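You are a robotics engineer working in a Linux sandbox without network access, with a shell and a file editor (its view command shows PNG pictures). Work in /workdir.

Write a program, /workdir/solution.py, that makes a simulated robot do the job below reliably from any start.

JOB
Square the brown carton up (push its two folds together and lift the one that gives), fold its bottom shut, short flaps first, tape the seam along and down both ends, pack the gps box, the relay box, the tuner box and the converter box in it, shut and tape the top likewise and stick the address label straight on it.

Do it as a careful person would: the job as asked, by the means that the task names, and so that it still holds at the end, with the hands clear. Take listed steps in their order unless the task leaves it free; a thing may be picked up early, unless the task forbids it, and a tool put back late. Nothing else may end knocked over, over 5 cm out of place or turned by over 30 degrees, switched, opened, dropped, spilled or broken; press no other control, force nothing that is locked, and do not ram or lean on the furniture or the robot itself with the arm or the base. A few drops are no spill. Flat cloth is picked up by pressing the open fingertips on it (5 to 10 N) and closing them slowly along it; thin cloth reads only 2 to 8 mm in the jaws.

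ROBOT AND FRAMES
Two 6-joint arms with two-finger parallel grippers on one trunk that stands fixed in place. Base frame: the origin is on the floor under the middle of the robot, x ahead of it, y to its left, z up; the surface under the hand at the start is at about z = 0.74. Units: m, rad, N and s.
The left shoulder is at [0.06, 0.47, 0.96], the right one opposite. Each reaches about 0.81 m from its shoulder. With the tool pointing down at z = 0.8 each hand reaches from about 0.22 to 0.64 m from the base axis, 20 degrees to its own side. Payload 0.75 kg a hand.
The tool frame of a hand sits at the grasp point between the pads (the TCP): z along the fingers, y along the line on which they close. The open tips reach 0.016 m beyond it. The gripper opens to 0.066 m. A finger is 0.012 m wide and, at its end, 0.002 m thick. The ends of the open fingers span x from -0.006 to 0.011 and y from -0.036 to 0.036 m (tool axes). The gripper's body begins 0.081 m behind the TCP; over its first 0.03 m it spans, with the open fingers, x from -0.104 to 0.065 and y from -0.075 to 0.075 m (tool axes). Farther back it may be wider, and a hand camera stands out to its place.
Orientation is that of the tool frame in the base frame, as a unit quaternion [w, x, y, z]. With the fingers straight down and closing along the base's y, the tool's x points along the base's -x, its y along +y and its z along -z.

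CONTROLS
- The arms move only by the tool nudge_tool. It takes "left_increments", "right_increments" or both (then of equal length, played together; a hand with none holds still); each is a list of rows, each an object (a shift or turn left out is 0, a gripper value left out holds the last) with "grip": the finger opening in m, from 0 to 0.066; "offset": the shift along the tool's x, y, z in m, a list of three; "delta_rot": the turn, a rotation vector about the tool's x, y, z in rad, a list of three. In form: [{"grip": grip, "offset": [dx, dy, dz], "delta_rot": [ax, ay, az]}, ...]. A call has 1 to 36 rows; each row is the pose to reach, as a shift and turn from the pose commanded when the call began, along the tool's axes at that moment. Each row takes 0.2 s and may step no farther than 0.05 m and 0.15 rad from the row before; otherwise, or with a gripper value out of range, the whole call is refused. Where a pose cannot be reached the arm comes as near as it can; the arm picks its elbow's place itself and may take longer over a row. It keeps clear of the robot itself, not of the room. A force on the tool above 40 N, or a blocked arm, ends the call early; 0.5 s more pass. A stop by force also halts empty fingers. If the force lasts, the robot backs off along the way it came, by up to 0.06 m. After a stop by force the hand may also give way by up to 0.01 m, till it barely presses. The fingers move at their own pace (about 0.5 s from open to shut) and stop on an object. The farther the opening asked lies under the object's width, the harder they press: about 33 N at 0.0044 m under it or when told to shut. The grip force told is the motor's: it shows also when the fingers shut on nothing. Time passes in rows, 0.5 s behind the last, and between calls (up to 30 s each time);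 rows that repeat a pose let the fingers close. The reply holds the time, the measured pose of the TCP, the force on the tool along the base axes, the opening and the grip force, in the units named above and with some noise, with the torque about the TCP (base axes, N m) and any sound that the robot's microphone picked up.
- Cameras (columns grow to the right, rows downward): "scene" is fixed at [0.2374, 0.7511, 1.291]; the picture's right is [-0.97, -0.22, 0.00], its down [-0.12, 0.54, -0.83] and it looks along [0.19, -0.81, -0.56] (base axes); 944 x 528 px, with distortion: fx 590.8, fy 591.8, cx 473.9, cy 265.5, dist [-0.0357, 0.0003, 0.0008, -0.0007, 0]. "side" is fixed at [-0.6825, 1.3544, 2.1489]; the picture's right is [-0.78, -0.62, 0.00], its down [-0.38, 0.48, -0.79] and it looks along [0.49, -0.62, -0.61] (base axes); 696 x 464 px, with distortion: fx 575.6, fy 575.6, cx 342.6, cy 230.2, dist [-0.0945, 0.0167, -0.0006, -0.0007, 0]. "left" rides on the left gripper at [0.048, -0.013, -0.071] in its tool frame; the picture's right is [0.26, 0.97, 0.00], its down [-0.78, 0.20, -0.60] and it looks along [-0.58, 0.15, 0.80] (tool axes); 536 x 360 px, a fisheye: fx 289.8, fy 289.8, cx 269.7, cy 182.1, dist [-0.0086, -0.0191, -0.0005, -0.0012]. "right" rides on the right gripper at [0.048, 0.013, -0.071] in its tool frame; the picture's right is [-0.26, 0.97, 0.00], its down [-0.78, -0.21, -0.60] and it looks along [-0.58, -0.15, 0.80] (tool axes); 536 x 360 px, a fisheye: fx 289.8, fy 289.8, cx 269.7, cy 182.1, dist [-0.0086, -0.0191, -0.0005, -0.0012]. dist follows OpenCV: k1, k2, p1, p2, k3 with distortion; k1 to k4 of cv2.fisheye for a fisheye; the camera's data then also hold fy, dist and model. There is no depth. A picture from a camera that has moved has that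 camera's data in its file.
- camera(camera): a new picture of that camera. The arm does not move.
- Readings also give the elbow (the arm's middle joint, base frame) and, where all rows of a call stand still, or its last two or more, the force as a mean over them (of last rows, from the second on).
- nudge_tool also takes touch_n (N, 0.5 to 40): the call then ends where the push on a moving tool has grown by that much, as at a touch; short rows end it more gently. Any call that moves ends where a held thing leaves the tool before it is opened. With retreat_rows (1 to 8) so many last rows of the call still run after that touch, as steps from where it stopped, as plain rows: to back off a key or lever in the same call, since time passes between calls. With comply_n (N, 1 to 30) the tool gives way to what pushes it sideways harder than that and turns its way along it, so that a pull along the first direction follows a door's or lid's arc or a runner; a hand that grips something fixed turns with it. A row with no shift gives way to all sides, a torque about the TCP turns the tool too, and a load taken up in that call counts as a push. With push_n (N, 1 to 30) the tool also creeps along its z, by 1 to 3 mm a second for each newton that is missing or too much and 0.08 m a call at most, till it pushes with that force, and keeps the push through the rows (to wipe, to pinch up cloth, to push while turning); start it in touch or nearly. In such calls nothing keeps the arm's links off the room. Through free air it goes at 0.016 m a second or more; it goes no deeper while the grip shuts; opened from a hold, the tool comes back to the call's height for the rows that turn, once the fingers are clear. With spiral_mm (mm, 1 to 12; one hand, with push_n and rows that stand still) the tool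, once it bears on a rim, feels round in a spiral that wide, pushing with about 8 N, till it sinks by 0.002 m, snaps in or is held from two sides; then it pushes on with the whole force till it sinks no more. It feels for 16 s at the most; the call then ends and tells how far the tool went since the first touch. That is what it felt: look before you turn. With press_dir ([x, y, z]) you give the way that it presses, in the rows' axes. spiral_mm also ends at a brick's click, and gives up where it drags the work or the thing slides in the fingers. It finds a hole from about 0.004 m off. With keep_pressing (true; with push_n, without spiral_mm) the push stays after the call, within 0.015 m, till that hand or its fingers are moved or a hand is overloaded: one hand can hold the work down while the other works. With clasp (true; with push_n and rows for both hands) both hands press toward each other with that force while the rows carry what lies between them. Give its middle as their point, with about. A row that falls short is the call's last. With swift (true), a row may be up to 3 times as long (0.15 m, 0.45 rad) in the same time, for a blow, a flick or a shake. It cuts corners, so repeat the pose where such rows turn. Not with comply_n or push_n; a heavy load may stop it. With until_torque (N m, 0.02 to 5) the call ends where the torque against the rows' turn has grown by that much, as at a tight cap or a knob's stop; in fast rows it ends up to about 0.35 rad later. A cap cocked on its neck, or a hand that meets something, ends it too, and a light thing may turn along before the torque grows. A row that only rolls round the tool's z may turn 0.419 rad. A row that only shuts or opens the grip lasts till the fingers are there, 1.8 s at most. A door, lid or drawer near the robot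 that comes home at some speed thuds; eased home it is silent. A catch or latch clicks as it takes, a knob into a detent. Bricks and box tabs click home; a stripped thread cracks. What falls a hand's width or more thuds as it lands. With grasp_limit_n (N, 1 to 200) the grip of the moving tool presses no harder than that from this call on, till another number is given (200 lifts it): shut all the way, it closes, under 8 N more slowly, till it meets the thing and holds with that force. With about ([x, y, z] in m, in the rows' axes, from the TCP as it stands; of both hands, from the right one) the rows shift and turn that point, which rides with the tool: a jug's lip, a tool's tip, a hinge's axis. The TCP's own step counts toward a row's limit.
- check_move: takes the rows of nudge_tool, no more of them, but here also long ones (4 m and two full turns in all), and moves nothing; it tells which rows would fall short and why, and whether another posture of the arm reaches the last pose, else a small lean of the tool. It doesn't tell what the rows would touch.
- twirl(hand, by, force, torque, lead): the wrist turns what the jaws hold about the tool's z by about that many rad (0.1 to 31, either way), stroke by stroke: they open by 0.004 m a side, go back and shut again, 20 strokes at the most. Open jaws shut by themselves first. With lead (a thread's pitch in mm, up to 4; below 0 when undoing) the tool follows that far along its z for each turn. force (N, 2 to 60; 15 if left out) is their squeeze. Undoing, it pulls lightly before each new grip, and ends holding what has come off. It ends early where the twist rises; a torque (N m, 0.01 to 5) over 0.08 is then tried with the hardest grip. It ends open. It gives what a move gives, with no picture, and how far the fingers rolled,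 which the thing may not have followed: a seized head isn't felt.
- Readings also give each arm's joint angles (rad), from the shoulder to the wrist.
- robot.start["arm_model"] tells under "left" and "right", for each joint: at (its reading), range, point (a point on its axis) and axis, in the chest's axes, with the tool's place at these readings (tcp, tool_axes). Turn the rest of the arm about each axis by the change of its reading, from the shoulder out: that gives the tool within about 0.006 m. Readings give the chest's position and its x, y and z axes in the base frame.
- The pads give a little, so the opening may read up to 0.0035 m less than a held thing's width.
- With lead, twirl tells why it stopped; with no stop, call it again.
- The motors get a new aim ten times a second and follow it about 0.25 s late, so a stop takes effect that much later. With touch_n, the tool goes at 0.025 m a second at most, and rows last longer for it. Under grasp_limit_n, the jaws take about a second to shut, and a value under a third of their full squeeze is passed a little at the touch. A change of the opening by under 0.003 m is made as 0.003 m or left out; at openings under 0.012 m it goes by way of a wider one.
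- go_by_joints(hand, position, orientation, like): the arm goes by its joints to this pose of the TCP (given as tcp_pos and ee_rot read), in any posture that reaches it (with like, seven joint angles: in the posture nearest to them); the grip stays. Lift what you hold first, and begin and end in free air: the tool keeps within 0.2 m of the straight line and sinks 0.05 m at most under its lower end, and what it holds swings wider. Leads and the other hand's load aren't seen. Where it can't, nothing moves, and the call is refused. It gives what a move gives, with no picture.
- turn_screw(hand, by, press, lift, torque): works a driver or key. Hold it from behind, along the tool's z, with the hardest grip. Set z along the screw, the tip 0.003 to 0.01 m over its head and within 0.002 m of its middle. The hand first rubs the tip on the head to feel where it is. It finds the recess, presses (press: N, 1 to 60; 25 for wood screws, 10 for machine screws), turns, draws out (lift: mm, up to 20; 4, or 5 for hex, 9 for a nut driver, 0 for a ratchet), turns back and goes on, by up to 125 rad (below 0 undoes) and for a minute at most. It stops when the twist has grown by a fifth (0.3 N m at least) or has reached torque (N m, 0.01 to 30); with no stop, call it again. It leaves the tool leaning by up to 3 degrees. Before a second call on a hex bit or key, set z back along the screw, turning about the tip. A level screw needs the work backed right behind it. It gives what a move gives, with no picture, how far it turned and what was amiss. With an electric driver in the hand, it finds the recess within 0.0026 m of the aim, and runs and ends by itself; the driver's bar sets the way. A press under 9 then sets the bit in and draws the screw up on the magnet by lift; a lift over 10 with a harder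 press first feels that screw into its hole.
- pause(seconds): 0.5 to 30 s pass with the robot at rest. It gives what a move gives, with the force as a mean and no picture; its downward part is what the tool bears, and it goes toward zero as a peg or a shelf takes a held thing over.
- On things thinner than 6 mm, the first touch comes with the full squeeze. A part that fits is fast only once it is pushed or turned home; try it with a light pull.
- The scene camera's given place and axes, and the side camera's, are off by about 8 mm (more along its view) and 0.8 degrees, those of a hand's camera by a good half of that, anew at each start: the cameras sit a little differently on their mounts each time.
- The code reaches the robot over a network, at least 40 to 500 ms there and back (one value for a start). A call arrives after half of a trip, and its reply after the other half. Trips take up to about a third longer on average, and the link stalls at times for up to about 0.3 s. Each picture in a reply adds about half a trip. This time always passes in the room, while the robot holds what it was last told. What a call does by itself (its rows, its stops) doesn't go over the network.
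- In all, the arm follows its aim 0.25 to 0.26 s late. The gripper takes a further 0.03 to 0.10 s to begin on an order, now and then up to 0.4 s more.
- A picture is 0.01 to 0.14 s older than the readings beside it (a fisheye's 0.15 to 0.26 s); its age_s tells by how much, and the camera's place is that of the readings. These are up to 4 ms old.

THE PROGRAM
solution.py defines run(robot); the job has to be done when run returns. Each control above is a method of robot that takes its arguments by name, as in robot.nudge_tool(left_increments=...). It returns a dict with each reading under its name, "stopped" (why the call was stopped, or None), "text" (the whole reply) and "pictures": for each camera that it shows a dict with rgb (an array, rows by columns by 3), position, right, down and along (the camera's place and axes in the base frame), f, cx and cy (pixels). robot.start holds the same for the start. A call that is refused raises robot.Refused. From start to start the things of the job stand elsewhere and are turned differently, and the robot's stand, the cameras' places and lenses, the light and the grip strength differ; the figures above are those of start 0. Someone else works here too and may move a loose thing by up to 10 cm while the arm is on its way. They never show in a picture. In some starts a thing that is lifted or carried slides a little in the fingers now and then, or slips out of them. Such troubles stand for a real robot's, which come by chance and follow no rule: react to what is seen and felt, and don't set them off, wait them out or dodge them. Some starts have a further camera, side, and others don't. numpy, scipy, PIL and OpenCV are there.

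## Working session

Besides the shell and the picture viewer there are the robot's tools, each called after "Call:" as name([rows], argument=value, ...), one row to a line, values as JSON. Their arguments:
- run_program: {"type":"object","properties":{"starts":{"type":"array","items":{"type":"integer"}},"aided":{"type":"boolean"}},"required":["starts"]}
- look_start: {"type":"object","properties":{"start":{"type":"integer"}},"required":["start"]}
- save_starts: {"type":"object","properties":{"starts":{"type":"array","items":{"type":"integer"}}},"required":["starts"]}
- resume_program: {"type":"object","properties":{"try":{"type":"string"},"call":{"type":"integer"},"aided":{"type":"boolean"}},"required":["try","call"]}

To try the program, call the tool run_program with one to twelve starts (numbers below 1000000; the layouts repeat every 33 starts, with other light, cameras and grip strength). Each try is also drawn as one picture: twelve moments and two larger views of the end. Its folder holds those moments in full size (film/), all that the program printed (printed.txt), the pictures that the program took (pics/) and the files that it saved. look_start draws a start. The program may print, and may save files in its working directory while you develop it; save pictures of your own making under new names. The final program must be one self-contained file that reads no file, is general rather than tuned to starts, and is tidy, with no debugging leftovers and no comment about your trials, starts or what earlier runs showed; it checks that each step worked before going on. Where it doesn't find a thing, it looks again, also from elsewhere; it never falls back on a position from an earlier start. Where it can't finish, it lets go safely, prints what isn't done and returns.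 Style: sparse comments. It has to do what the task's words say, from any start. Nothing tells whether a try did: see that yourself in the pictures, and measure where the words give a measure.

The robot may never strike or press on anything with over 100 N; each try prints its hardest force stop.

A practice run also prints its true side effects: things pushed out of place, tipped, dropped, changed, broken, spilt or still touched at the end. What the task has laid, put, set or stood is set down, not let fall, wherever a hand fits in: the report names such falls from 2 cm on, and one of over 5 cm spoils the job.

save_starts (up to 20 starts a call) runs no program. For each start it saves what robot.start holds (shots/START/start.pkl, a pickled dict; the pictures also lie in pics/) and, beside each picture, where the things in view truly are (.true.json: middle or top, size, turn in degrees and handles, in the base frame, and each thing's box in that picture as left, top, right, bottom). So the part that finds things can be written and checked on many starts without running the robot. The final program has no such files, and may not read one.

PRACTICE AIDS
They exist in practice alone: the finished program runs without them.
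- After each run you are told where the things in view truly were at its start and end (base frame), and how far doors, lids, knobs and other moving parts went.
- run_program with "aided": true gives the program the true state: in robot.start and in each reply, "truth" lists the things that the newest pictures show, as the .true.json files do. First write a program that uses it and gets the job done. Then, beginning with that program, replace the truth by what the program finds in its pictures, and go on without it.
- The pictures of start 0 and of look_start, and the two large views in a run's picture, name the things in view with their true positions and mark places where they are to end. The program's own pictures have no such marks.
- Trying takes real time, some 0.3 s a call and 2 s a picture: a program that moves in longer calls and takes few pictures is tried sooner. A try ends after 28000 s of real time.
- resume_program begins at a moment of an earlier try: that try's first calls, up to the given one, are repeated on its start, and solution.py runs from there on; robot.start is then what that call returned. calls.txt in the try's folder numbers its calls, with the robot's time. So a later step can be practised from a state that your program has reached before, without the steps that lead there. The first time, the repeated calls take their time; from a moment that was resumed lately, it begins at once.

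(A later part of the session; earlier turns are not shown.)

```bash
cd /workdir && cat see.py fit.py model.py t9.py
```

```text
# ------------------------------------------------------------------ vision

FINGER = np.array([(x, y, z) for z, xs, ys in ((0.018, (-0.007, 0.012), (-0.001, 0.004)),
                                               (-0.045, (-0.024, 0.019), (0.001, 0.026)),
                                               (-0.067, (-0.03, 0.02), (0.001, 0.05))) for x in xs for y in ys])


class View:
    """A picture of a hand's fisheye camera, placed by the calibrated arm in the frame `base`."""
    base = np.eye(4)

    def __init__(self, arm, picture):
        self.arm, self.read, self.width, self.rgb = arm, arm.read, arm.width, np.asarray(picture["rgb"])
        self.f, self.c = vec(picture["f"], picture["fy"]), vec(picture["cx"], picture["cy"])
        self.bend = [*picture["dist"][::-1], 1]
        if arm.mount is None:
            axes = Rotation.from_matrix(np.column_stack([picture[k] for k in ("right", "down", "along")]))
            arm.mount = inv(forward(arm.hand, arm.read)) @ pose(picture["position"], axes.as_matrix())
        self.free = self.unblocked()

    @property
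    def frame(self):
        return inv(self.base) @ self.arm.true_pose(self.read) @ self.arm.mount

    def pixels(self, local):
        r = np.hypot(local[..., 0], local[..., 1]) + 1e-9
        angle = np.minimum(np.arctan2(r, local[..., 2]), 1.3)
        return local[..., :2] * (angle * np.polyval(np.array(self.bend, r.dtype), angle ** 2) / r)[..., None] * self.f + self.c

    def project(self, points):
        return self.pixels(apply(inv(self.frame), points))

    def rays(self, pixels):
        """Directions in the camera's axes."""
        u = (pixels - self.c) / self.f
        r = angle = norm(u, axis=-1) + 1e-9
        for _ in range(6):
            angle = r / np.polyval(self.bend, angle ** 2)
        return np.concatenate([u * (np.sin(angle) / r)[..., None], np.cos(angle)[..., None]], -1)

    def unblocked(self):
        """Where neither the fingers nor the lens's rim are in the way."""
        mask = np.zeros(self.rgb.shape[:2], np.uint8)
        cv2.circle(mask, self.c.astype(int).tolist(), 282, 1, -1)
        for s in (1, -1):
            corners = apply(inv(self.arm.mount), (FINGER + vec(0, self.width / 2, 0)) * vec(1, s, 1))
            for part in (corners[:8], corners[4:]):
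                cloud = np.linspace(part[:, None], part[None], 6).reshape(-1, 3)
                cv2.fillConvexPoly(mask, cv2.convexHull(self.pixels(cloud).astype(np.int32)), 0)
        return cv2.erode(mask, np.ones((7, 7)), borderValue=0)


# ----------------------------------------------------------- fitting shapes

# Brightness and two colour ratios; card differs from wood mostly in red against green.
MIX = np.float32([[0.3, 3.5, 0], [0.6, -3.5, 1], [0.1, 0, -1]])
# Where each colour lies in log(red / green) and log(green / blue), and how widely.
HUES = {"red": (1.05, 0.13, 0.25, 0.2), "orange": (0.5, 0.85, 0.17, 0.22), "green": (-0.8, 0.55, 0.3, 0.2),
        "blue": (-0.6, -0.55, 0.3, 0.2), "white": (0.03, 0.05, 0.1, 0.12), "brown": (0.24, 0.38, 0.15, 0.15),
        "black": (0, 0, 0.3, 0.3)}
LIGHT = {"white": (0.65, 9), "black": (0, 0.35)}

# edges: pairs of points; faces: parallelograms that hide what is behind them; spots: points for each colour.
Shape = namedtuple("Shape", "edges faces spots", defaults=((), {}))
Fit = namedtuple("Fit", "pose form score support")


def blurred(image, sigma):
    return cv2.GaussianBlur(image, (0, 0), sigma)


def levelled(view):
    rgb = view.rgb.astype(np.float32)
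    return rgb / np.percentile(rgb[view.free > 0].max(1), 90)


def paint(view, name):
    """Per pixel, how near that colour it is."""
    rgb, hue, (dim, bright) = blurred(levelled(view), 0.7), np.float32(HUES[name]), LIGHT.get(name, (0.12, 9))
    apart, light = (((-np.diff(np.log(rgb + 0.03)) - hue[:2]) / hue[2:]) ** 2).sum(2), rgb.max(2)
    return np.exp(-0.15 * apart ** 2) * (light > dim) * (light < bright) * view.free


def lines(view):
    """Per pixel, how clearly an edge or a crease runs there, as a vector at twice its angle."""
    mixed = np.log(blurred(levelled(view), 1.1) + 0.06) @ MIX
    x, y, xx, xy, yy = (cv2.Sobel(mixed, -1, *order, scale=1 / (8 if sum(order) == 1 else 3.2))
                        for order in ((1, 0), (0, 1), (2, 0), (1, 1), (0, 2)))
    line = np.dstack([(y * y - x * x + yy * yy - xx * xx).sum(2), -2 * (x * y + xy * (xx + yy)).sum(2)])
    energy = (x * x + y * y + xx * xx + 2 * xy * xy + yy * yy).sum(2)
    line = blurred(line, 0.8) / (blurred(energy, 2.5) + 2 * np.median(energy[view.free > 0]))[..., None]
    return (line - blurred(line, 7)) * view.free[..., None]


def unhidden(points, faces, eye):
    if not len(faces):
        return np.ones(len(points), bool)
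    corner, u, v = faces[:, 0], faces[:, 1] - faces[:, 0], faces[:, 3] - faces[:, 0]
    axes = np.linalg.inv(np.stack([u, v, unit(np.cross(u, v))], 2))
    p, e = np.einsum("fij,nfj->nfi", axes, points[:, None] - corner), np.einsum("fij,fj->fi", axes, eye - corner)
    hit = p + (e - p) * (p[..., 2:] / (p[..., 2:] - e[:, 2:] + 1e-12))
    return ~((p[..., 2] * np.sign(e[:, 2]) < -0.002) & (np.abs(hit[..., :2] - 0.5) < 0.5).all(2)).any(1)


def points_of(shape):
    return np.vstack([shape.edges.reshape(-1, 3), *shape.spots.values()])


def sample(image, pixels):
    return cv2.remap(np.asarray(image, np.float32), np.ascontiguousarray(pixels, np.float32), None, cv2.INTER_LINEAR)


class Match:
    """Rates small changes of a shape's pose and form by how well the pictures bear them out."""

    def __init__(self, clues, build, F, form, blur):
        self.F, self.form, shape = F, np.array(form, float), build(*form)
        points, ends = points_of(shape), 2 * len(shape.edges)
        self.middle = points.mean(0)
        self.points = np.float32(points - self.middle)
        modes = [points_of(build(*(self.form + d))) - points for d in 1e-4 * np.eye(len(form))]
        self.modes = np.float32(modes).reshape(len(form), *points.shape) * 1e4
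        self.lever = np.sqrt([1, 1, 1, *((np.cross(np.eye(3)[:, None], self.points) ** 2).sum(2).mean(1)),
                              *(self.modes ** 2).sum(2).max(1)])
        kinds = np.repeat(np.arange(len(shape.spots) + 1), [ends, *map(len, shape.spots.values())])
        self.views, self.kinds = [], len(shape.spots) + 1
        for view, maps in clues:
            camera = inv(view.frame) @ F
            seen = unhidden(points, np.array(shape.faces), inv(camera)[:3, 3])
            seen[:ends] = np.repeat(seen[:ends].reshape(-1, 2).all(1), 2)
            maps = [blurred(image, blur) for image in maps]
            maps[0] *= max(1, blur / 2)
            self.views.append((view, np.float32(camera @ pose(self.middle)), seen, kinds[seen], maps))

    def changed(self, x):
        return self.F @ pose(self.middle + x[:3], rot(x[3:6])) @ pose(-self.middle), self.form + x[6:]

    def rate(self, X):
        """For the edges and each colour, and each row of changes: the score, and how much of it is in view."""
        (score, most), X = np.zeros((2, self.kinds, len(X))), np.float32(X)
        turns = np.float32(Rotation.from_rotvec(X[:, 3:6]).as_matrix()).transpose(0, 2, 1)
        for view, camera, seen, kinds, maps in self.views:
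            points = (self.points[seen] + np.tensordot(X[:, 6:], self.modes[:, seen], 1)) @ turns + X[:, None, :3]
            pixels = view.pixels(points @ camera[:3, :3].T + camera[:3, 3])
            for kind in set(kinds):
                at = pixels[:, kinds == kind]
                if kind:
                    weight, found = 10, sample(maps[kind], at)
                else:
                    at, (u, v) = (at[:, 1::2] + at[:, ::2]) / 2, (at[:, 1::2] - at[:, ::2]).transpose(2, 0, 1)
                    weight, line = np.hypot(u, v) + 1e-6, sample(maps[0], at)
                    found = (line[..., 0] * (u * u - v * v) + line[..., 1] * 2 * u * v) / weight ** 2
                score[kind] += (weight * found).sum(1)
                most[kind] += (weight * sample(view.free, at)).sum(1)
        return score, most

    def merit(self, X):
        score, most = self.rate(X)
        return score.sum(0) - 0.05 * most[0] - 0.5 * most[1:].sum(0)


def fit(views, build, F, reach, form=()):
    """Seeks the shape build(*form) within `reach` (shift, turn in rad, form) of F, from coarse to fine."""
    random, reach, shape = np.random.default_rng(0), np.array(reach, float), build(*form)
    views = sorted(views, key=lambda view: -sample(view.free, view.project(apply(F, points_of(shape)))[None]).sum())[:8]
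    clues = [(view, [lines(view), *(paint(view, name) for name in shape.spots)]) for view in views]
    match = Match(clues, build, F, form, 7)
    cells = (reach * match.lever / 0.01)[[0, 1, 5]].clip(1)
    X = random.uniform(-1, 1, (50 + 4 * int(cells.prod()), len(reach))) * reach
    X[:, [2, 3, 4, *range(6, len(reach))]] *= 0.3
    X = X[np.argsort(-np.concatenate([match.merit(X[k:k + 1000]) for k in range(0, len(X), 1000)]))][:400]
    centre = np.zeros(len(reach))
    X = np.vstack([centre, X[(norm((X[:, None] - X) * match.lever, axis=2) + np.tri(len(X))).min(0) > 0.012]])
    for blur, step, keep in ((4, 0.006, 32), (2, 0.003, 10), (1, 0.002, 4), (1, 0.0015, 1), (0.3, 0.0008, 1)):
        X = X[:keep]
        if keep == 1:
            (F, form), centre, X = match.changed(X[0]), centre - X[0], 0 * X
        match = Match(clues, build, F, form, blur)
        for shrink in (1, 1, 0.7, 0.5, 0.3):
            moves = random.normal(size=(len(X), 30 + 150 // len(X), len(reach))) * np.minimum(step / match.lever, reach / 2)
            moves[:, 0] = 0
            tried = X[:, None] + shrink * moves * random.uniform(size=moves.shape)
            rating = match.merit(np.vstack(tried)).reshape(len(X), -1) - 3 * (((tried - centre) / (reach + 1e-9)) ** 2).sum(2)
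            X = tried[np.arange(len(X)), rating.argmax(1)][np.argsort(-rating.max(1))]
    score, most = match.rate(X)
    return Fit(*match.changed(X[0]), match.merit(X)[0] - 0.1 * most[0, 0], score[:, 0] / (most[:, 0] + 10))


# ------------------------------------------------------------------ shapes

TABLE, TOP, BOTTOM = 0.74, 0.1025, 0.1765
WALL, FLAP, CARD = 0.1015, 0.077, 0.0035


def panel(corner, u, v):
    return np.array([corner, corner + u, corner + u + v, corner + v], float)


def level(x, y, z):
    return panel(vec(-x, -y, z), vec(2 * x, 0, 0), vec(0, 2 * y, 0))


def outline(corners, pieces=11, sides=slice(None)):
    runs = np.linspace(corners, np.roll(corners, -1, 0), pieces + 1)[:, sides]
    return np.stack([runs[:-1], runs[1:]], 2).reshape(-1, 2, 3)


def dots(face, us, vs):
    return vec(*(face[0] + (face[1] - face[0]) * u + (face[3] - face[0]) * v for u, v in product(us, vs)))


def ring(centre, radius, count):
    return centre + vec(*(Rz(a)[:, 0] for a in np.arange(count) * 360 / count)) * radius


def block(x, y, low, high):
    top = level(x, y, high)
    return [top, *(panel(a, c - a, UP * (low - high)) for a, c in zip(top, np.roll(top, -1, 0)))]


def card(faces, edges):
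    return Shape(np.vstack(edges), faces, {"brown": np.vstack([dots(face, (0.1, 0.9), (0.15, 0.85)) for face in faces])})


def flat_carton():
    """Its upper layer, a short wall and a long one with their flaps."""
    walls, flaps = [], []
    for left, right, half, z, drop in ((0.11, -0.04, 0.047, 0.007, 0.005), (-0.04, -0.26, 0.0505, 0.0122, 0)):
        along = vec(0, right - left, drop)
        walls.append(panel(vec(-half, left, z), along, vec(2 * half, 0, 0)))
        flaps += [panel(vec(s * half, left - CARD, z), along + vec(0, 2 * CARD, 0), vec(s * 0.075, 0, 0)) for s in (1, -1)]
    return card(walls + flaps, [*map(outline, walls), *(outline(flap, sides=[1, 2, 3]) for flap in flaps)])


def carton(rim, shear, shorts=0, longs=0):
    """Standing, with the upper flaps at these angles. If the rim is high, it stands on its other flaps."""
    corners = level(0.0775, 0.1122, 0)
    corners[:, 1] += shear * corners[:, 0]
    walls, flaps, foot = [], [], rim - 0.101
    for k, (a, c) in enumerate(zip(corners, np.roll(corners, -1, 0))):
        along, (angle, low) = unit(c - a), ((shorts, CARD), (longs, 0))[k % 2]
        inset, width = a + along * (CARD + 0.001), c - a - along * 2 * (CARD + 0.001)
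        walls.append(panel(a + UP * (foot + low), c - a, UP * (WALL - 2 * low)))
        if longs < 80 or not low:
            flaps.append(panel(inset + UP * (rim - low), width, FLAP * (UP * cos(angle) + np.cross(UP, along) * sin(angle))))
        if foot > 0.01:
            flaps.append(panel(inset + UP * (foot + low), width, -UP * foot))
    return card(walls + flaps, [*(outline(wall, sides=[0, 1, 2]) for wall in walls), *(outline(flap, sides=[1, 2, 3]) for flap in flaps)])


def lying(rim, shear):
    return moved(carton(rim, -shear), pose((0, 0, 0.077), Ry(-90)))


def strip(rim, aside):
    """The tape: along the seam, and down each end."""
    top = level(0.024, 0.112, rim + 0.002) + vec(aside, 0, 0)
    return [top, *(panel(top[k], top[k + 1] - top[k], -UP * 0.045) for k in (0, 2))]


def taped(rim, shear, aside):
    shape, tape = carton(rim, shear, 90, 90), strip(rim, aside)
    return Shape(np.vstack([shape.edges, *(outline(part, sides=[1, 3]) for part in tape)]), shape.faces,
                 {**shape.spots, "orange": dots(tape[0], (0.15, 0.85), np.linspace(0.05, 0.95, 8))})


Box = namedtuple("Box", "colour size")
BOXES = {"gps box": Box("blue", (0.056, 0.052, 0.032)), "relay box": Box("green", (0.078, 0.052, 0.026)),
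         "tuner box": Box("orange", (0.098, 0.036, 0.024)), "converter box": Box("red", (0.07, 0.046, 0.036))}


def box_shape(name):
    """A white label runs over the top between two coloured bands; on the gps box it runs crosswise."""
    colour, (length, width, height) = BOXES[name]
    faces = block(length / 2, width / 2, 0, height)
    top = np.roll(faces[0], name == "gps box", 0)
    label = dots(top, (0, 1), (0.2, 0.8))[[0, 2, 3, 1]]
    return Shape(np.vstack([outline(top, 6), outline(label, 6, [0, 2]), *(outline(face, 3, [1, 2]) for face in faces[1:])]), faces,
                 {colour: dots(top, np.linspace(0.1, 0.9, 12), (0.1, 0.9))})


# The gun's frame: its origin is the roller, its x runs from the handle forward and its z is the roll's axis.
HUB = vec(-0.1045, 0.0595, 0)
GRASP = pose((-0.182, 0.033, -0.005), pointing(0, 90, 180))


def gun_shape():
    hub, handle = HUB + UP * 0.025, np.array(block(0.0615, 0.0106, -0.0135, 0.0135)) + vec(-0.23, 0.033, 0)
    edges = [outline(ring(hub, radius, 48), 1) for radius in (0.0368, 0.0528)] + [outline(handle[0], 10)]
    return Shape(np.vstack(edges), handle, {"red": np.vstack([ring(hub, 0.028, 12), dots(handle[0], np.linspace(0.1, 0.9, 8), (0.2, 0.8))]),
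                                            "orange": ring(hub, 0.046, 16)})


def band_shape():
    """The gun as it is seen from ahead: the tape on its roll and its roller."""
    bands = [ring(HUB, 0.0528, 24), ring(0 * HUB, 0.0125, 6)]
    faces = [panel(a - UP * 0.03, c - a, UP * 0.06) for band in bands for a, c in zip(band, np.roll(band, -1, 0))]
    return Shape(np.vstack([outline(band + UP * z, 1) for band in bands for z in (-0.0245, 0.0245)]), faces,
                 {"orange": np.vstack([band + UP * z for band in bands for z in (-0.02, 0.02)])})


def moved(shape, T):
    return Shape(apply(T, shape.edges), apply(T, shape.faces), {name: apply(T, spots) for name, spots in shape.spots.items()})


def label_shape():
    face = level(0.057, 0.038, 0)
    return Shape(outline(face), (), {"white": outline(face * 0.92, 4)[:, 0]})


def tray_shape():
    rim = level(0.1, 0.135, 0.008)
    return Shape(outline(rim), (), {"black": outline(rim * vec(0.94, 0.95, 1), 5)[:, 0]})


# A thing's shape, its height, the share of its edges that must be seen, its usual form and how far that may differ.
Look = namedtuple("Look", "build z need form give", defaults=((), ()))
LOOKS = {"flat carton": Look(flat_carton, TABLE, 0.22),
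         "tube": Look(partial(lying, BOTTOM), TABLE, 0.22, (0,), (0.25,)),
         "upturned carton": Look(partial(carton, BOTTOM), TABLE, 0.2, (0,), (0.15,)),
         "tucked bottom": Look(partial(carton, BOTTOM), TABLE, 0.25, (0, 94), (0.15, 12)),
         "shut bottom": Look(partial(carton, BOTTOM, shorts=90, longs=90), TABLE, 0.3, (0,), (0.15,)),
         "ajar bottom": Look(partial(carton, BOTTOM), TABLE, 0.25, (0, 94, 45), (0.15, 5, 25)),
         "taped bottom": Look(partial(taped, BOTTOM), TABLE, 0.28, (0, 0), (0.1, 0.02)),
         "lying carton": Look(partial(lying, TOP), TABLE, 0.22, (0,), (0.1,)),
         "open carton": Look(partial(carton, TOP), TABLE, 0.2, (0,), (0.1,)),
         "tucked top": Look(partial(carton, TOP), TABLE, 0.25, (0, 94), (0.1, 12)),
         "shut top": Look(partial(carton, TOP, shorts=90, longs=90), TABLE, 0.3, (0,), (0.1,)),
         "ajar top": Look(partial(carton, TOP), TABLE, 0.25, (0, 94, 45), (0.1, 5, 25)),
         "taped top": Look(partial(taped, TOP), TABLE, 0.28, (0, 0), (0.1, 0.02)),
         "tape gun": Look(gun_shape, TABLE + 0.029, 0.5),
         "label": Look(label_shape, TABLE + 0.075, 0.5),
         "tray": Look(tray_shape, TABLE, 0.4),
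         **{name: Look(partial(box_shape, name), TABLE + 0.004, 0.4) for name in BOXES}}


def middle(name, F):
    points = points_of(LOOKS[name].build(*LOOKS[name].form))
    return apply(F, (points.min(0) + points.max(0)) / 2)


def find(views, hopes, reach=0.13, turn=35):
    """hopes: where each of some things, or states of a thing, would be. Gives the name and pose of the one that is seen."""
    fits = {}
    for name, near in hopes.items():
        build, z, need, form, give = LOOKS[name]
        found = fit(views, build, pose((*near[:2, 3], z), near[:3, :3]),
                    (reach, reach, min(0.001 * len(views) ** 2, 0.008), 0, 0, np.radians(turn), *give), form)
        if found.support[0] > need + 0.3 * (found.support[1:].min() < 0.3):
            fits[name] = found
    name = max(fits, key=lambda name: fits[name].score, default=None)
    return name, name and fits[name].pose


def find_held(view, held):
    """Corrects the tool's pose in the frame of the gun, which sits askew in the grip; the view is in the tool's frame."""
    facing = pose(R=np.roll(np.eye(3), -1, 0))
    found = fit([view], lambda: moved(band_shape(), inv(facing)), inv(held) @ facing, (0.03, 0.012, 0.012, 0, 0.2, 0.15))
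    if found.support.min() < 0.35:
        return held
    D = held @ found.pose @ inv(facing)
    return inv(pose(D[:3, 3] * UP, D[:3, :3])) @ held


def tape_cover(views, F, rim):
    """How clearly the tape shows at places along the seam and down both ends."""
    places = [(y, 0.002) for y in np.linspace(-0.1, 0.1, 9)] + list(product((-0.1135, 0.1135), (-0.012, -0.028)))
    spots = vec(*((x, y, rim + z) for y, z in places for x in np.linspace(-0.024, 0.024, 9)))
    faces, cover = np.array(carton(rim, 0, 90, 90).faces), 0
    for view in views:
        shown = sample(paint(view, "orange"), view.project(apply(F, spots))[None])[0]
        cover = np.maximum(cover, (shown * unhidden(spots, faces, (inv(F) @ view.frame)[:3, 3])).reshape(len(places), -1).mean(1))
    return cover


def colour_inside(view, F, colour):
    """The share of the open carton's inside that shows this colour."""
    spots = dots(level(0.06, 0.095, 0.03), np.linspace(0, 1, 30), np.linspace(0, 1, 45))
    seen = unhidden(spots, np.array(carton(TOP, 0).faces), (inv(F) @ view.frame)[:3, 3])
    return np.mean((sample(paint(view, colour), view.project(apply(F, spots))[None])[0] > 0.7) & seen)


def label_near(views, L, droop):
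    found = fit(views, label_shape, L, (0.025, 0.025, 0.004, droop, droop, 0.3))
    return found.pose if found.support[0] > 0.3 and found.support[1] > 0.4 else None
from ol import *
def cov(views,F,rim):
    places=[(y,0.002) for y in np.linspace(-0.1,0.1,9)]+list(product((-0.1135,0.1135),(-0.009,-0.027)))
    across=np.r_[np.linspace(-0.01,0.01,8),np.linspace(0.046,0.062,4),-np.linspace(0.046,0.062,4)]
    spots=vec(*((x,y,rim+z) for y,z in places for x in across)); faces=np.array(carton(rim,0,90,90).faces); out=[]
    for v in views:
        px=v.project(apply(F,spots))[None]; rgb=sample(blurred(v.rgb.astype(np.float32),1.0),px).reshape(13,2,8,3)
        ok=((sample(v.free,px)[0]>0.9)&unhidden(spots,faces,(inv(F)@v.frame)[:3,3])).reshape(13,16).mean(1)>0.7
        lin=(np.median(rgb,2)/255)**2.2; d=-np.diff(lin); hue=np.arctan2(d[...,0],d[...,1])
        ch=-np.diff(np.log(np.median(rgb,2)+3)); out.append((np.degrees(hue[:,0]-hue[:,1])*ok,norm(ch[:,0]-ch[:,1],axis=1)*ok))
    return np.array(out)
A=[]
for r in sorted(glob.glob('runs/141_*'))+['runs/139_start40']:
    for f in finds(r[5:]):
        if f[0]=='cover':
            o=cov(f[1],*f[2]).max(0); A+=[(r[-2:],k,c,h,d) for k,(c,h,d) in enumerate(zip(f[3],*o))]
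C=np.array([a[2:] for a in A]); g=C[:,0]>0.4
print('taped: hue',np.percentile(C[g,1],(0,1,5,50)).round(1),'chroma',np.percentile(C[g,2],(0,1,5,50)).round(2))
print(' '.join('%s/%d:%.0f,%.0f,%.0f'%(a[0],a[1],a[2]*10,a[3],a[4]*100) for a in A if a[2]<=0.4))
```

```bash
cd /workdir && cat aid.py dev.py lg tl lw mk cal.py
```

```text
FINDS = []
DRY = {}
def now(n): return TRUTH.get('brown carton ' + n, {}).get('now', 0)
def true_carton():
    t = TRUTH['brown carton']; c = t['centre']; s = -0.075 * cos(now('left wall'))
    F = pose((c[0], c[1], TABLE), Rz(wrap(t['yaw'] + 90, 180)))
    if t['tilt'] < 30: return ('flat carton', F) if now('left wall') < 45 else ('tube', F @ pose((0.1255, s, 0)))
    if t['tilt'] > 150: return 'lying carton', F @ pose((0.0545, s, 0))
    end, first, x = ('bottom', 'upturned carton', 0.0768) if c[2] > 0.83 else ('top', 'open carton', -0.0768)
    a = lambda *w: min(now('%s %s flap' % (k, end)) for k in w)
    return 'shut ' + end if a('front', 'back') > 75 else 'tucked ' + end if a('left', 'right') > 75 else first, F @ pose((x, s, 0))
def true_gun():
    t = TRUTH['red tape gun']; R = Rz(heading(vec(*t['centre']) - t['handles'][0]) - 10.25); return pose(t['centre'] - R @ vec(-0.141, 0.05, 0), R)
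def true_thing(name):
    if name in BOXES: t = TRUTH[name]; return name, pose((*t['centre'][:2], t['foot_top_z'][0]), Rz(t['yaw'] + (0 if name == 'gps box' else 90)))
    if name == 'tray': t = TRUTH['black order tray']; return name, pose((*t['centre'][:2], TABLE), Rz(t['yaw']))
    if name == 'label': t = TRUTH['address label']; return name, pose(t['centre'], Rz(t['yaw'] + 90))
    return (name, true_gun()) if name == 'tape gun' else true_carton()
_find, _fit, _held, _look = find, fit, find_held, look
FITS = []
def fit(*a): FITS.append(_fit(*a)); return FITS[-1]
def find(views, hopes, reach=0.13, turn=35):
    first = next(iter(hopes))
    if DRY: return first, (true_thing(first)[1] if len(views) > 6 else hopes[first])
    FITS.clear(); name, F = _find(views, hopes, reach, turn); true = None
    o = '   find %s: %s' % (first, 'NONE' if not name else 'ok' if name == first else name.upper()) + ''.join(' (%.0f %s)' % (f.score, ' '.join('%.2f' % s for s in f.support).replace('0.', '.')) for f in FITS)
    try:
        true = true_thing(first); D = inv(true[1]) @ (F if name else FITS[0].pose); e = np.r_[D[:3, 3] * 1000, wrap(heading(D[:3, 0]), 180)]
        o += ' err %d,%d,%d %.1f' % (*e[:3].round(), e[3]) + ('' if true[0].replace('shut', 'taped') == (name or '').replace('shut', 'taped') else ' TRULY ' + true[0]) + (' FAR' if norm(e[:2]) > 15 else '')
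    except KeyError: pass
    print(o); FINDS.append(('find', list(views), (hopes, reach, turn), (name, F), true, dict(TRUTH))); return name, F
def find_held(view, held):
    if DRY: return GRASP
    views = [view]; H = _held(view, held); D = GRASP @ inv(H)
    print('   held %.1f r%.1f,%.1f' % (D[2, 3] * 1000, *np.degrees(rotvec(D[:3, :3])[:2])), FITS[-1].support.round(2)); FINDS.append(('held', views, (held,), H, None, dict(TRUTH))); return H
def gs(b, tag, rim):
    if DRY: return
    if not any(t['name'] == 'red tape gun' for t in b.robot.fresh): print('T', tag, b.reply.get('heard', '')); return
    B = shifted(true_carton()[1], UP * rim); t = TRUTH['brown carton']
    G = gun_truth((b.right.at @ inv(b.held))[:3, :3], 1); L = inv(B) @ G; D = inv(b.right.at @ inv(GRASP)) @ G; f = B[:3, :3].T @ b.right.force
    print('T', tag, '%d,%d,%d' % tuple((L[:3, 3] * 1000).round()), 'r%d,%d,%d' % tuple(np.degrees(rotvec(D[:3, :3])).round()), 'x%d' % (D[0, 3] * 1000), 'F%d,%d' % tuple(f[1:].round()),
          '' if t['tilt'] in (89, 90) else 't%d' % t['tilt'], 'w%.1f' % (b.right.width * 1000), b.reply.get('heard', ''))
def box_show(name):
    if TRUTH: t = TRUTH[name]; print('   at', (apply(inv(true_carton()[1]), t['centre']) * 1000).round(), t['yaw'], t['tilt'])
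def label_show(t='', B=np.eye(4)):
    if TRUTH: l = TRUTH['address label']; print('   label', t, (apply(inv(B), l['centre']) * 1000).round(), 'yaw %.0f' % (l['yaw'] - heading(B[:3, 0])), l['tilt'], (vec(*l['foot_top_z']) - B[2, 3]) * 1000)
def look(b, *hands):
    v = _look(b, *hands); f = traceback.extract_stack()[-2]; FINDS.append(('look', v, (f.name, b.robot.n), None, None, dict(TRUTH))); return v
_cover = tape_cover
def tape_cover(views, F, rim):
    if DRY: return np.ones(13)
    c = _cover(views, F, rim); print('   cover', ''.join('%d' % min(9, x * 10) for x in c)); FINDS.append(('cover', views, (F, rim), c, None, dict(TRUTH))); return c
_inside, _near = colour_inside, label_near
def colour_inside(view, F, colour):
    c = {k.colour: _inside(view, F, k.colour) for k in BOXES.values()}; print('   inside', colour, *('%s %.3f' % kv for kv in c.items())); return c[colour]
def label_near(views, L, droop):
    if DRY: return L
    F = _near(views, L, droop); D = inv(L) @ FITS[-1].pose; print('   labelfit', FITS[-1].support.round(2), (D[:3, 3] * 1000).round(), np.degrees(rotvec(D[:3, :3])).round()); FINDS.append(('label', views, (L, droop), F, None, dict(TRUTH))); return F
_cal = calibrate
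def calibrate(*a): n = _cal(*a); print('inliers', n); return n


# ------------------------------------------------------------ development only
import pickle, glob, traceback
np.set_printoptions(precision=4, suppress=True, linewidth=200)
CAL34 = {'left': (vec(1.5, 1.2, -2.2, 15., -17.3, 32.) / 1000, vec(0, 0.0005, 0.0016)),
         'right': (vec(-1.8, -2.4, -1.8, -12.8, 7.9, 40.7) / 1000, vec(0, 0.002, -0.0016))}
TRUTH = {}
STATES = []
PICS = []
SHOWN = {}


import io
class Pk(pickle.Pickler):
    def persistent_id(s, o): return o.__name__ if isinstance(o, type) and globals().get(o.__name__) is o and o.__module__ == __name__ else None
class Upk(pickle.Unpickler):
    def persistent_load(s, n): return globals()[n]
def dumps(o):
    f = io.BytesIO(); Pk(f, 2).dump(o); return f.getvalue()
def loads(d): return Upk(io.BytesIO(d)).load()


class Spy:
    def __init__(s, robot):
        s.r, s.start, s.Refused, s.n, s.t = robot, robot.start, robot.Refused, 0, 0
        s.note(robot.start)

    def note(s, r):
        for t in r.get('truth', []):
            o = TRUTH.get(t['name'])
            if o and 'shirt' not in t['name'] and 'towel' not in t['name'] and 'cloth' not in t['name'] and 'centre' in t and 'moves' not in t and 'left_tcp_pos' in r and norm(vec(*t['centre']) - o['centre']) > 0.008:
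                d = min(norm(vec(*r[h + '_tcp_pos']) - t['centre']) for h in HANDS)
                if abs(t['centre'][2] - o['centre'][2]) < 0.002 and t['centre'][2] < 0.82 and (d > 0.2 or t['name'] != 'brown carton') and not (t['name'].endswith('box') and t['centre'][1] < 0.1): print('MOVED', s.n, t['name'], o['centre'], o['yaw'], t['centre'], t['yaw'], '%.2f' % d)
            TRUTH[t['name']] = t
        s.fresh = r.get('truth', [])
        s.t = r.get('t', s.t)
        if 'left_tcp_pos' in r: s.last = {k: v for k, v in r.items() if k.startswith(HANDS)}

    def __getattr__(s, k):
        def call(**kw):
            r = getattr(s.r, k)(**kw); s.n += 1; s.note(r)
            if k == 'camera': PICS.append((s.n, kw['camera'], r['pictures'][kw['camera']], s.last, dict(TRUTH), [t['name'] for t in s.fresh]))
            if r.get('stopped'): print('STOP', s.n, k, r['stopped'], [f.name for f in traceback.extract_stack()][-6:-1])
            extra = {k: v for k, v in r.items() if (k not in s.start or k == 'heard') and 'allow a turn' not in k and 'mean' not in k and 'so far' not in k}
            if extra and k == 'nudge_tool' and set(extra) != {'heard'} or 'thud' in str(extra): print('EXTRA', *extra.values())
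            return r
        return call


def short(name):
    return ''.join('k' if w == 'back' else w[0] for w in name.split()[2:])


def show(b, tag='', hands=HANDS):
    o = '%s [%d t%.0f]' % (tag, b.robot.n, b.robot.t)
    for h in hands:
        a = b.arm[h]; o += ' %s%d,%d,%d F%d,%d,%d' % (h[0], *(a.lag * 1000).round(), *a.force.round())
        if np.abs(a.aim - a.read).max() > 0.15: o += ' dq%s' % (a.aim - a.read).round(2)
    T = sorted(b.robot.fresh, key=lambda t: t['name'])
    w = {short(t['name']): '%s=%.0f' % (short(t['name']), t['now']) for t in T if 'now' in t and short(t['name']) not in ('kw', 'rw')}
    w.update({'c': '%d,%d,%d y%d t%d' % (*np.round(np.array(t['centre']) * 1000), t['yaw'], t['tilt']) for t in T if t['name'] == 'brown carton'})
    print(o, '|', *[v for k, v in w.items() if SHOWN.get(k, k + '=0') != v.replace('-0', '0')]); SHOWN.update({k: v.replace('-0', '0') for k, v in w.items()})
    r = b.robot; b.robot = None; rep = b.reply; b.reply = None; pb = b.put_back; b.put_back = None
    STATES.append((r.n, tag, dumps({k: v for k, v in b.__dict__.items() if k != 'views'}), dict(TRUTH))); b.robot, b.reply, b.put_back = r, rep, pb


def snap(b, *names):
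    for n in names: b.robot.camera(camera=n)


def fresh(robot, cls=None):
    b = (cls or Bot)(Spy(robot))
    for h in HANDS: b.arm[h].offsets, b.arm[h].shift = CAL34[h]
    return b


def resumed(robot, run, n, cls=None):
    S = pickle.load(open(sorted(glob.glob('/workdir/runs/%s*/states.pkl' % run))[0], 'rb'))
    STATES.extend(e for e in S if e[0] <= n); e = STATES[-1]; assert e[0] == n, [x[0] for x in S]
    b = object.__new__(cls or Bot); b.__dict__.update(loads(e[2])); TRUTH.update(e[3])
    b.robot = Spy(robot); b.robot.n = n; b.take(b.robot.start) if 'left_tcp_pos' in robot.start else 0; b.reply = robot.start; b.put_back = None
    for a in b.arm.values(): a.push = getattr(a, 'push', NO_PUSH); a.flip = getattr(a, 'flip', 1); a.burden = getattr(a, 'burden', None); a.grip = getattr(a, 'grip', 0 if a.width < 0.03 else OPEN); a.working = getattr(a, 'working', vec(0, 0, TIP))
    return b


import builtins
LOG = []
LOUD = []
def print(*a):
    if LOUD: builtins.print(*a)
    f = io.StringIO(); builtins.print(*a, file=f); LOG.append(f.getvalue())
def safe(f):
    def run(robot):
        try: f(robot)
        except Exception:
            t = traceback.format_exc().splitlines(); print([l.split()[-3] + l.split()[-1] for l in t if 'solution.py' in l], t[-1])
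            if not LOUD: builtins.print(''.join(LOG[-3:]))
        finally: pickle.dump(STATES, open('states.pkl', 'wb')); open('finds.pkl', 'wb').write(dumps(FINDS)); open('log.txt', 'w').write(''.join(LOG))
    return run


def carton_truth():
    t = TRUTH['brown carton']; c = t['centre']
    return pose((c[0], c[1], 0.74), Rz(t['yaw'] + 90))
def upright_truth():
    t = TRUTH['brown carton']; R = Rz(t['yaw'] + 90); lw = TRUTH['brown carton left wall']
    if t['tilt'] < 45 or t['centre'][2] < 0.78: return pose((0.42, -0.06, 0.9165), Rz(22))
    c = t['centre'] + R @ vec(0.0768, -0.075 * cos(lw['now']), 0)
    k = TRUTH['brown carton back wall']['centre']
    return pose((c[0], c[1], t['centre'][2] + 0.0505), R)
def gun_truth(R0, w=1.0):
    from scipy.optimize import least_squares
    GC, GH = vec(-0.141, 0.05, 0), vec(-0.235, 0.033, 0)
    t = TRUTH['red tape gun']; c = vec(*t['centre']); d = c - vec(*t['handles'][0])
    def f(x):
        R = rot(x) @ R0; y = np.radians(t['yaw'])
        return np.r_[(R @ (GC - GH) - d) / 0.096, w * (np.arccos(np.clip(R[2, 2], -1, 1)) - np.radians(t['tilt'])), w * 0.3 * (R[1, 0] * np.cos(y) - R[0, 0] * np.sin(y)) * np.hypot(R[0, 0], R[1, 0]), 0.01 * x]
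    R = rot(least_squares(f, np.zeros(3) + 0.01).x) @ R0
    return pose(c - R @ GC, R)
def gun_show(b, H, B=np.eye(4)):
    if 'Fake' in str(b.robot.r): return H
    if not any(t['name'] == 'red tape gun' for t in b.robot.fresh): print('   gun unseen'); return H
    G = gun_truth((b.right.at @ inv(H))[:3, :3], 0); D = inv(b.right.at @ inv(H)) @ G; L = inv(B) @ G
    print('   roller', (L[:3, 3] * 1000).round(), 'el %.0f' % np.degrees(np.arctan2(-L[2, 0], L[2, 1])), 'off', (D[:3, 3] * 1000).round(), np.degrees(rotvec(D[:3, :3])).round(), 'w%.1f' % (b.right.width * 1000), b.reply['right_wrist_torque'])
    return inv(G) @ b.right.at
#!/bin/bash
# lg RUN START 'regex' : compact log lines
grep -E "$3" runs/$1_start$2/log.txt | sed 's/ F[-0-9]*,[-0-9]*,[-0-9]*//g; s/ \[[0-9]* t[0-9]*\]//; s/  */ /g; s/\. / /g' | cut -c1-${W:-90} | tr '\n' ';' | cut -c1-${C:-1500}; echo
#!/bin/bash
grep -E "^T |held [-0-9.]+ r|gripped|NONE|thud|EXTRA|STOP|cover|^\[" runs/$1_start$2/log.txt | sed -E 's/^T //; s/ \[[0-9]+ t.*//; s/  +/ /g; s/rip/R/g; s/, R/R/g; s/ $//; s/ \[[0-9. ]+\]//; s/stick /s/; s/ x-?[0-9]+ F[-0-9]+,[-0-9]+//; s/ +w2/ w/' | cut -c1-${W:-110} | tr '\n' ';' | cut -c1-${C:-2000}; echo
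#!/bin/bash
# left wall part of the tape log, one line per pass
grep -E "^T (round|stick|down|cut)|cover" runs/$1_start$2/log.txt | awk '/round/{on=1} on{print} /cover/{on=0}' | sed -E 's/^T //; s/ x-?[0-9]+ F[-0-9]+,[-0-9]+//; s/ +w2/ w/; s/rip/R/g; s/stick /s/; s/^down //; s/^round //; s/ +$//; s/ r[-0-9]+,[-0-9]+,/ t/; s/^cut.*w[0-9.]+/cut/; s/ +cover (.*)/\1@/' | tr '\n' ';' | tr '@' '\n' | sed 's/^;//'
#!/bin/bash
cat core.py dev.py $@ > solution.py


# ------------------------------------------------------------- calibration

# Joint angles, the same for both arms, from which the table is seen in many attitudes.
SURVEY = [(0.69, 0.47, 1.0, 0.1, 1.83, 0.53), (0.8, 0.11, 1.45, 0.37, 1.32, 0.76), (0.95, -0.17, 2.25, -0.67, 0.9, 0.41),
          (0.8, 0.23, 1.28, -0.11, 1.43, 1.76), (0.57, 0.38, 1.15, 0.69, 1.23, 2.26), (-0.16, -0.17, 2.24, 1.14, 1.23, 0.73),
          (0.62, 0.22, 1.86, 1.36, 0.6, 1.23), (1.14, 0.04, 2.24, 1.62, -0.77, 1.04), (0.13, -0.15, 1.95, 0.02, 1.47, 0.13),
          (0.49, 0.15, 1.49, 0.08, 1.65, 0.49)]
# The spread of an arm's joint offsets, of its foot's shift and of its camera's shift and turn.
SPREAD = np.repeat([0.02, 0.05, 0.001, 0.005, 0.01], 3)


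def features(view):
    grey = cv2.cvtColor(view.rgb, cv2.COLOR_RGB2GRAY)
    grey = np.clip(grey * (190 / np.percentile(grey, 90)), 0, 255).astype(np.uint8)
    points, looks = cv2.SIFT_create(1500, contrastThreshold=0.012).detectAndCompute(grey, view.free)
    if len(points) < 2:
        return np.zeros((2, 3)), np.zeros((2, 128), np.float32)
    return view.rays(vec(*(p.pt for p in points))), np.sqrt(looks / looks.sum(1, keepdims=True))


def matches(views):
    """Rays that meet the same point: the two views' numbers, and the ray in each."""
    found, pairs = [features(v) for v in views], []
    for i, j in combinations(range(len(views)), 2):
        alike = found[i][1] @ found[j][1].T
        rows, best = np.arange(len(alike)), alike.argmax(1)
        first, mutual = alike[rows, best], alike.argmax(0)[best] == rows
        alike[rows, best] = 0
        keep = mutual & (1 - first < 0.7 * (1 - alike.max(1)))
        u, v, A, B = found[i][0][keep], found[j][0][best[keep]], views[i].frame, views[j].frame
        keep = np.abs(np.cross(u @ A[:3, :3].T, v @ B[:3, :3].T) @ unit(A[:3, 3] - B[:3, 3])) < 0.15
        u, v = u[keep], v[keep]
        if len(u) >= 12:
            keep = cv2.findEssentialMat(u[:, :2] / u[:, 2:], v[:, :2] / v[:, 2:], np.eye(3), cv2.RANSAC, 0.999, 0.005)[1]
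            keep = np.flatnonzero(keep)
            if len(keep) >= 12:
                pairs += [(i, j, u[k], v[k]) for k in keep[::1 + len(keep) // 80]]
    return [np.array(column) for column in zip(*pairs)]


def calibrate(arms, views):
    """Sets each arm's offsets so that matched rays meet. Returns how many then do."""
    pairs = matches(views)
    if not pairs:
        return 0
    I, J, U, V = pairs
    mounts = [arm.mount for arm in arms]

    def misses(x):
        for arm, mount, p in zip(arms, mounts, x.reshape(2, -1) * SPREAD):
            arm.offsets, arm.shift, arm.mount = p[:6], p[6:9], mount @ pose(p[9:12], rot(p[12:]))
        T = np.array([view.frame for view in views])
        u, v = np.einsum("nij,nj->ni", T[I, :3, :3], U), np.einsum("nij,nj->ni", T[J, :3, :3], V)
        base = T[I, :3, 3] - T[J, :3, 3]
        nu, nv = np.cross(u, base), np.cross(v, base)
        return views[0].f[0] * (nu * v).sum(1) / np.sqrt((nu * nu + nv * nv).sum(1) + 1e-12)
    x = np.zeros(2 * len(SPREAD))
    for scale in (16, 12, 8, 5, 3, 2, 1, 0.7, 0.7, 0.7):
        miss = misses(x)
        slope = np.column_stack([(misses(x + d) - miss) / 1e-3 for d in 1e-3 * np.eye(len(x))])
        weighted = slope.T * 0.2 / (scale ** 2 + miss ** 2)
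        x -= np.linalg.solve(weighted @ slope + np.eye(len(x)), weighted @ miss + x)
    return int((np.abs(misses(x)) < 1).sum())


def look(b, *hands):
    """Pictures taken at rest."""
    b.take(b.robot.pause(seconds=0.5))
    return [View(b.arm[h], b.robot.camera(camera=h)["pictures"][h]) for h in hands]


def survey(b):
    views = []
    for q in SURVEY:
        b.swing(flips=dict.fromkeys(HANDS, np.sign(q[4])),
               **{h: b.arm[h].true_pose(vec(*q)) for h in HANDS})
        views += look(b, *HANDS)
    return views
```

```bash
cd /workdir && for s in 40 46 47 48 49 50 51 53; do grep -h "inside" runs/141_start$s/log.txt | sed 's/   inside //; s/ 0\./ ./g' | tr '\n' ';'; echo; done; python3 t9.py
```

```text
blue blue .006 green .000 orange .000 red .000;green blue .005 green .008 orange .000 red .000;orange blue .007 green .004 orange .030 red .000;red blue .000 green .001 orange .038 red .044;
blue blue .011 green .000 orange .000 red .000;green blue .012 green .005 orange .000 red .000;orange blue .013 green .007 orange .028 red .000;red blue .000 green .007 orange .024 red .033;
blue blue .016 green .000 orange .000 red .000;green blue .016 green .000 orange .000 red .000;orange blue .012 green .001 orange .033 red .000;red blue .000 green .000 orange .027 red .037;
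blue blue .006 green .000 orange .000 red .000;green blue .005 green .029 orange .000 red .000;orange blue .013 green .027 orange .043 red .000;red blue .000 green .025 orange .023 red .036;
blue blue .016 green .000 orange .000 red .000;green blue .018 green .024 orange .001 red .000;orange blue .019 green .027 orange .000 red .000;orange blue .019 green .026 orange .000 red .000;orange blue .018 green .024 orange .041 red .000;red blue .000 green .008 orange .026 red .033;
blue blue .009 green .000 orange .000 red .000;green blue .009 green .028 orange .000 red .000;orange blue .016 green .027 orange .030 red .000;red blue .000 green .023 orange .020 red .045;
blue blue .000 green .000 orange .000 red .000;green blue .000 green .011 orange .000 red .000;orange blue .000 green .015 orange .032 red .000;red blue .000 green .006 orange .026 red .040;
blue blue .005 green .000 orange .000 red .000;green blue .006 green .003 orange .000 red .000;orange blue .005 green .004 orange .027 red .000;red blue .000 green .001 orange .028 red .039;
taped: hue [ 6.8  7.6  8.8 13.8] chroma [0.21 0.29 0.32 0.45]
40/7:0,1,2 40/11:0,0,1 40/12:0,1,1 40/12:0,0,3 40/12:0,0,2 45/11:1,6,13 45/12:0,6,13 45/11:0,7,13 45/12:0,5,15 45/11:0,7,12 45/12:0,5,16 45/11:1,7,13 45/12:0,5,15 46/12:0,2,2 46/12:0,1,1 49/4:0,1,2 49/5:0,2,2 49/6:0,2,7 49/7:0,2,1 49/8:0,3,2 49/9:0,1,7 49/10:1,2,1 49/11:0,0,2 49/12:0,0,4 50/11:3,11,14 50/12:2,11,10 50/11:3,12,14 50/12:2,11,10 50/8:4,13,21 50/11:3,12,14 50/12:2,11,10 50/11:3,12,15 50/12:2,11,10 51/12:0,1,2 53/5:0,4,9 53/6:0,0,0 53/7:0,1,1 53/8:0,2,1 53/11:0,0,1 53/12:0,-0,2 40/9:0,9,21 40/10:4,7,21 40/11:0,1,0 40/12:0,0,2
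```

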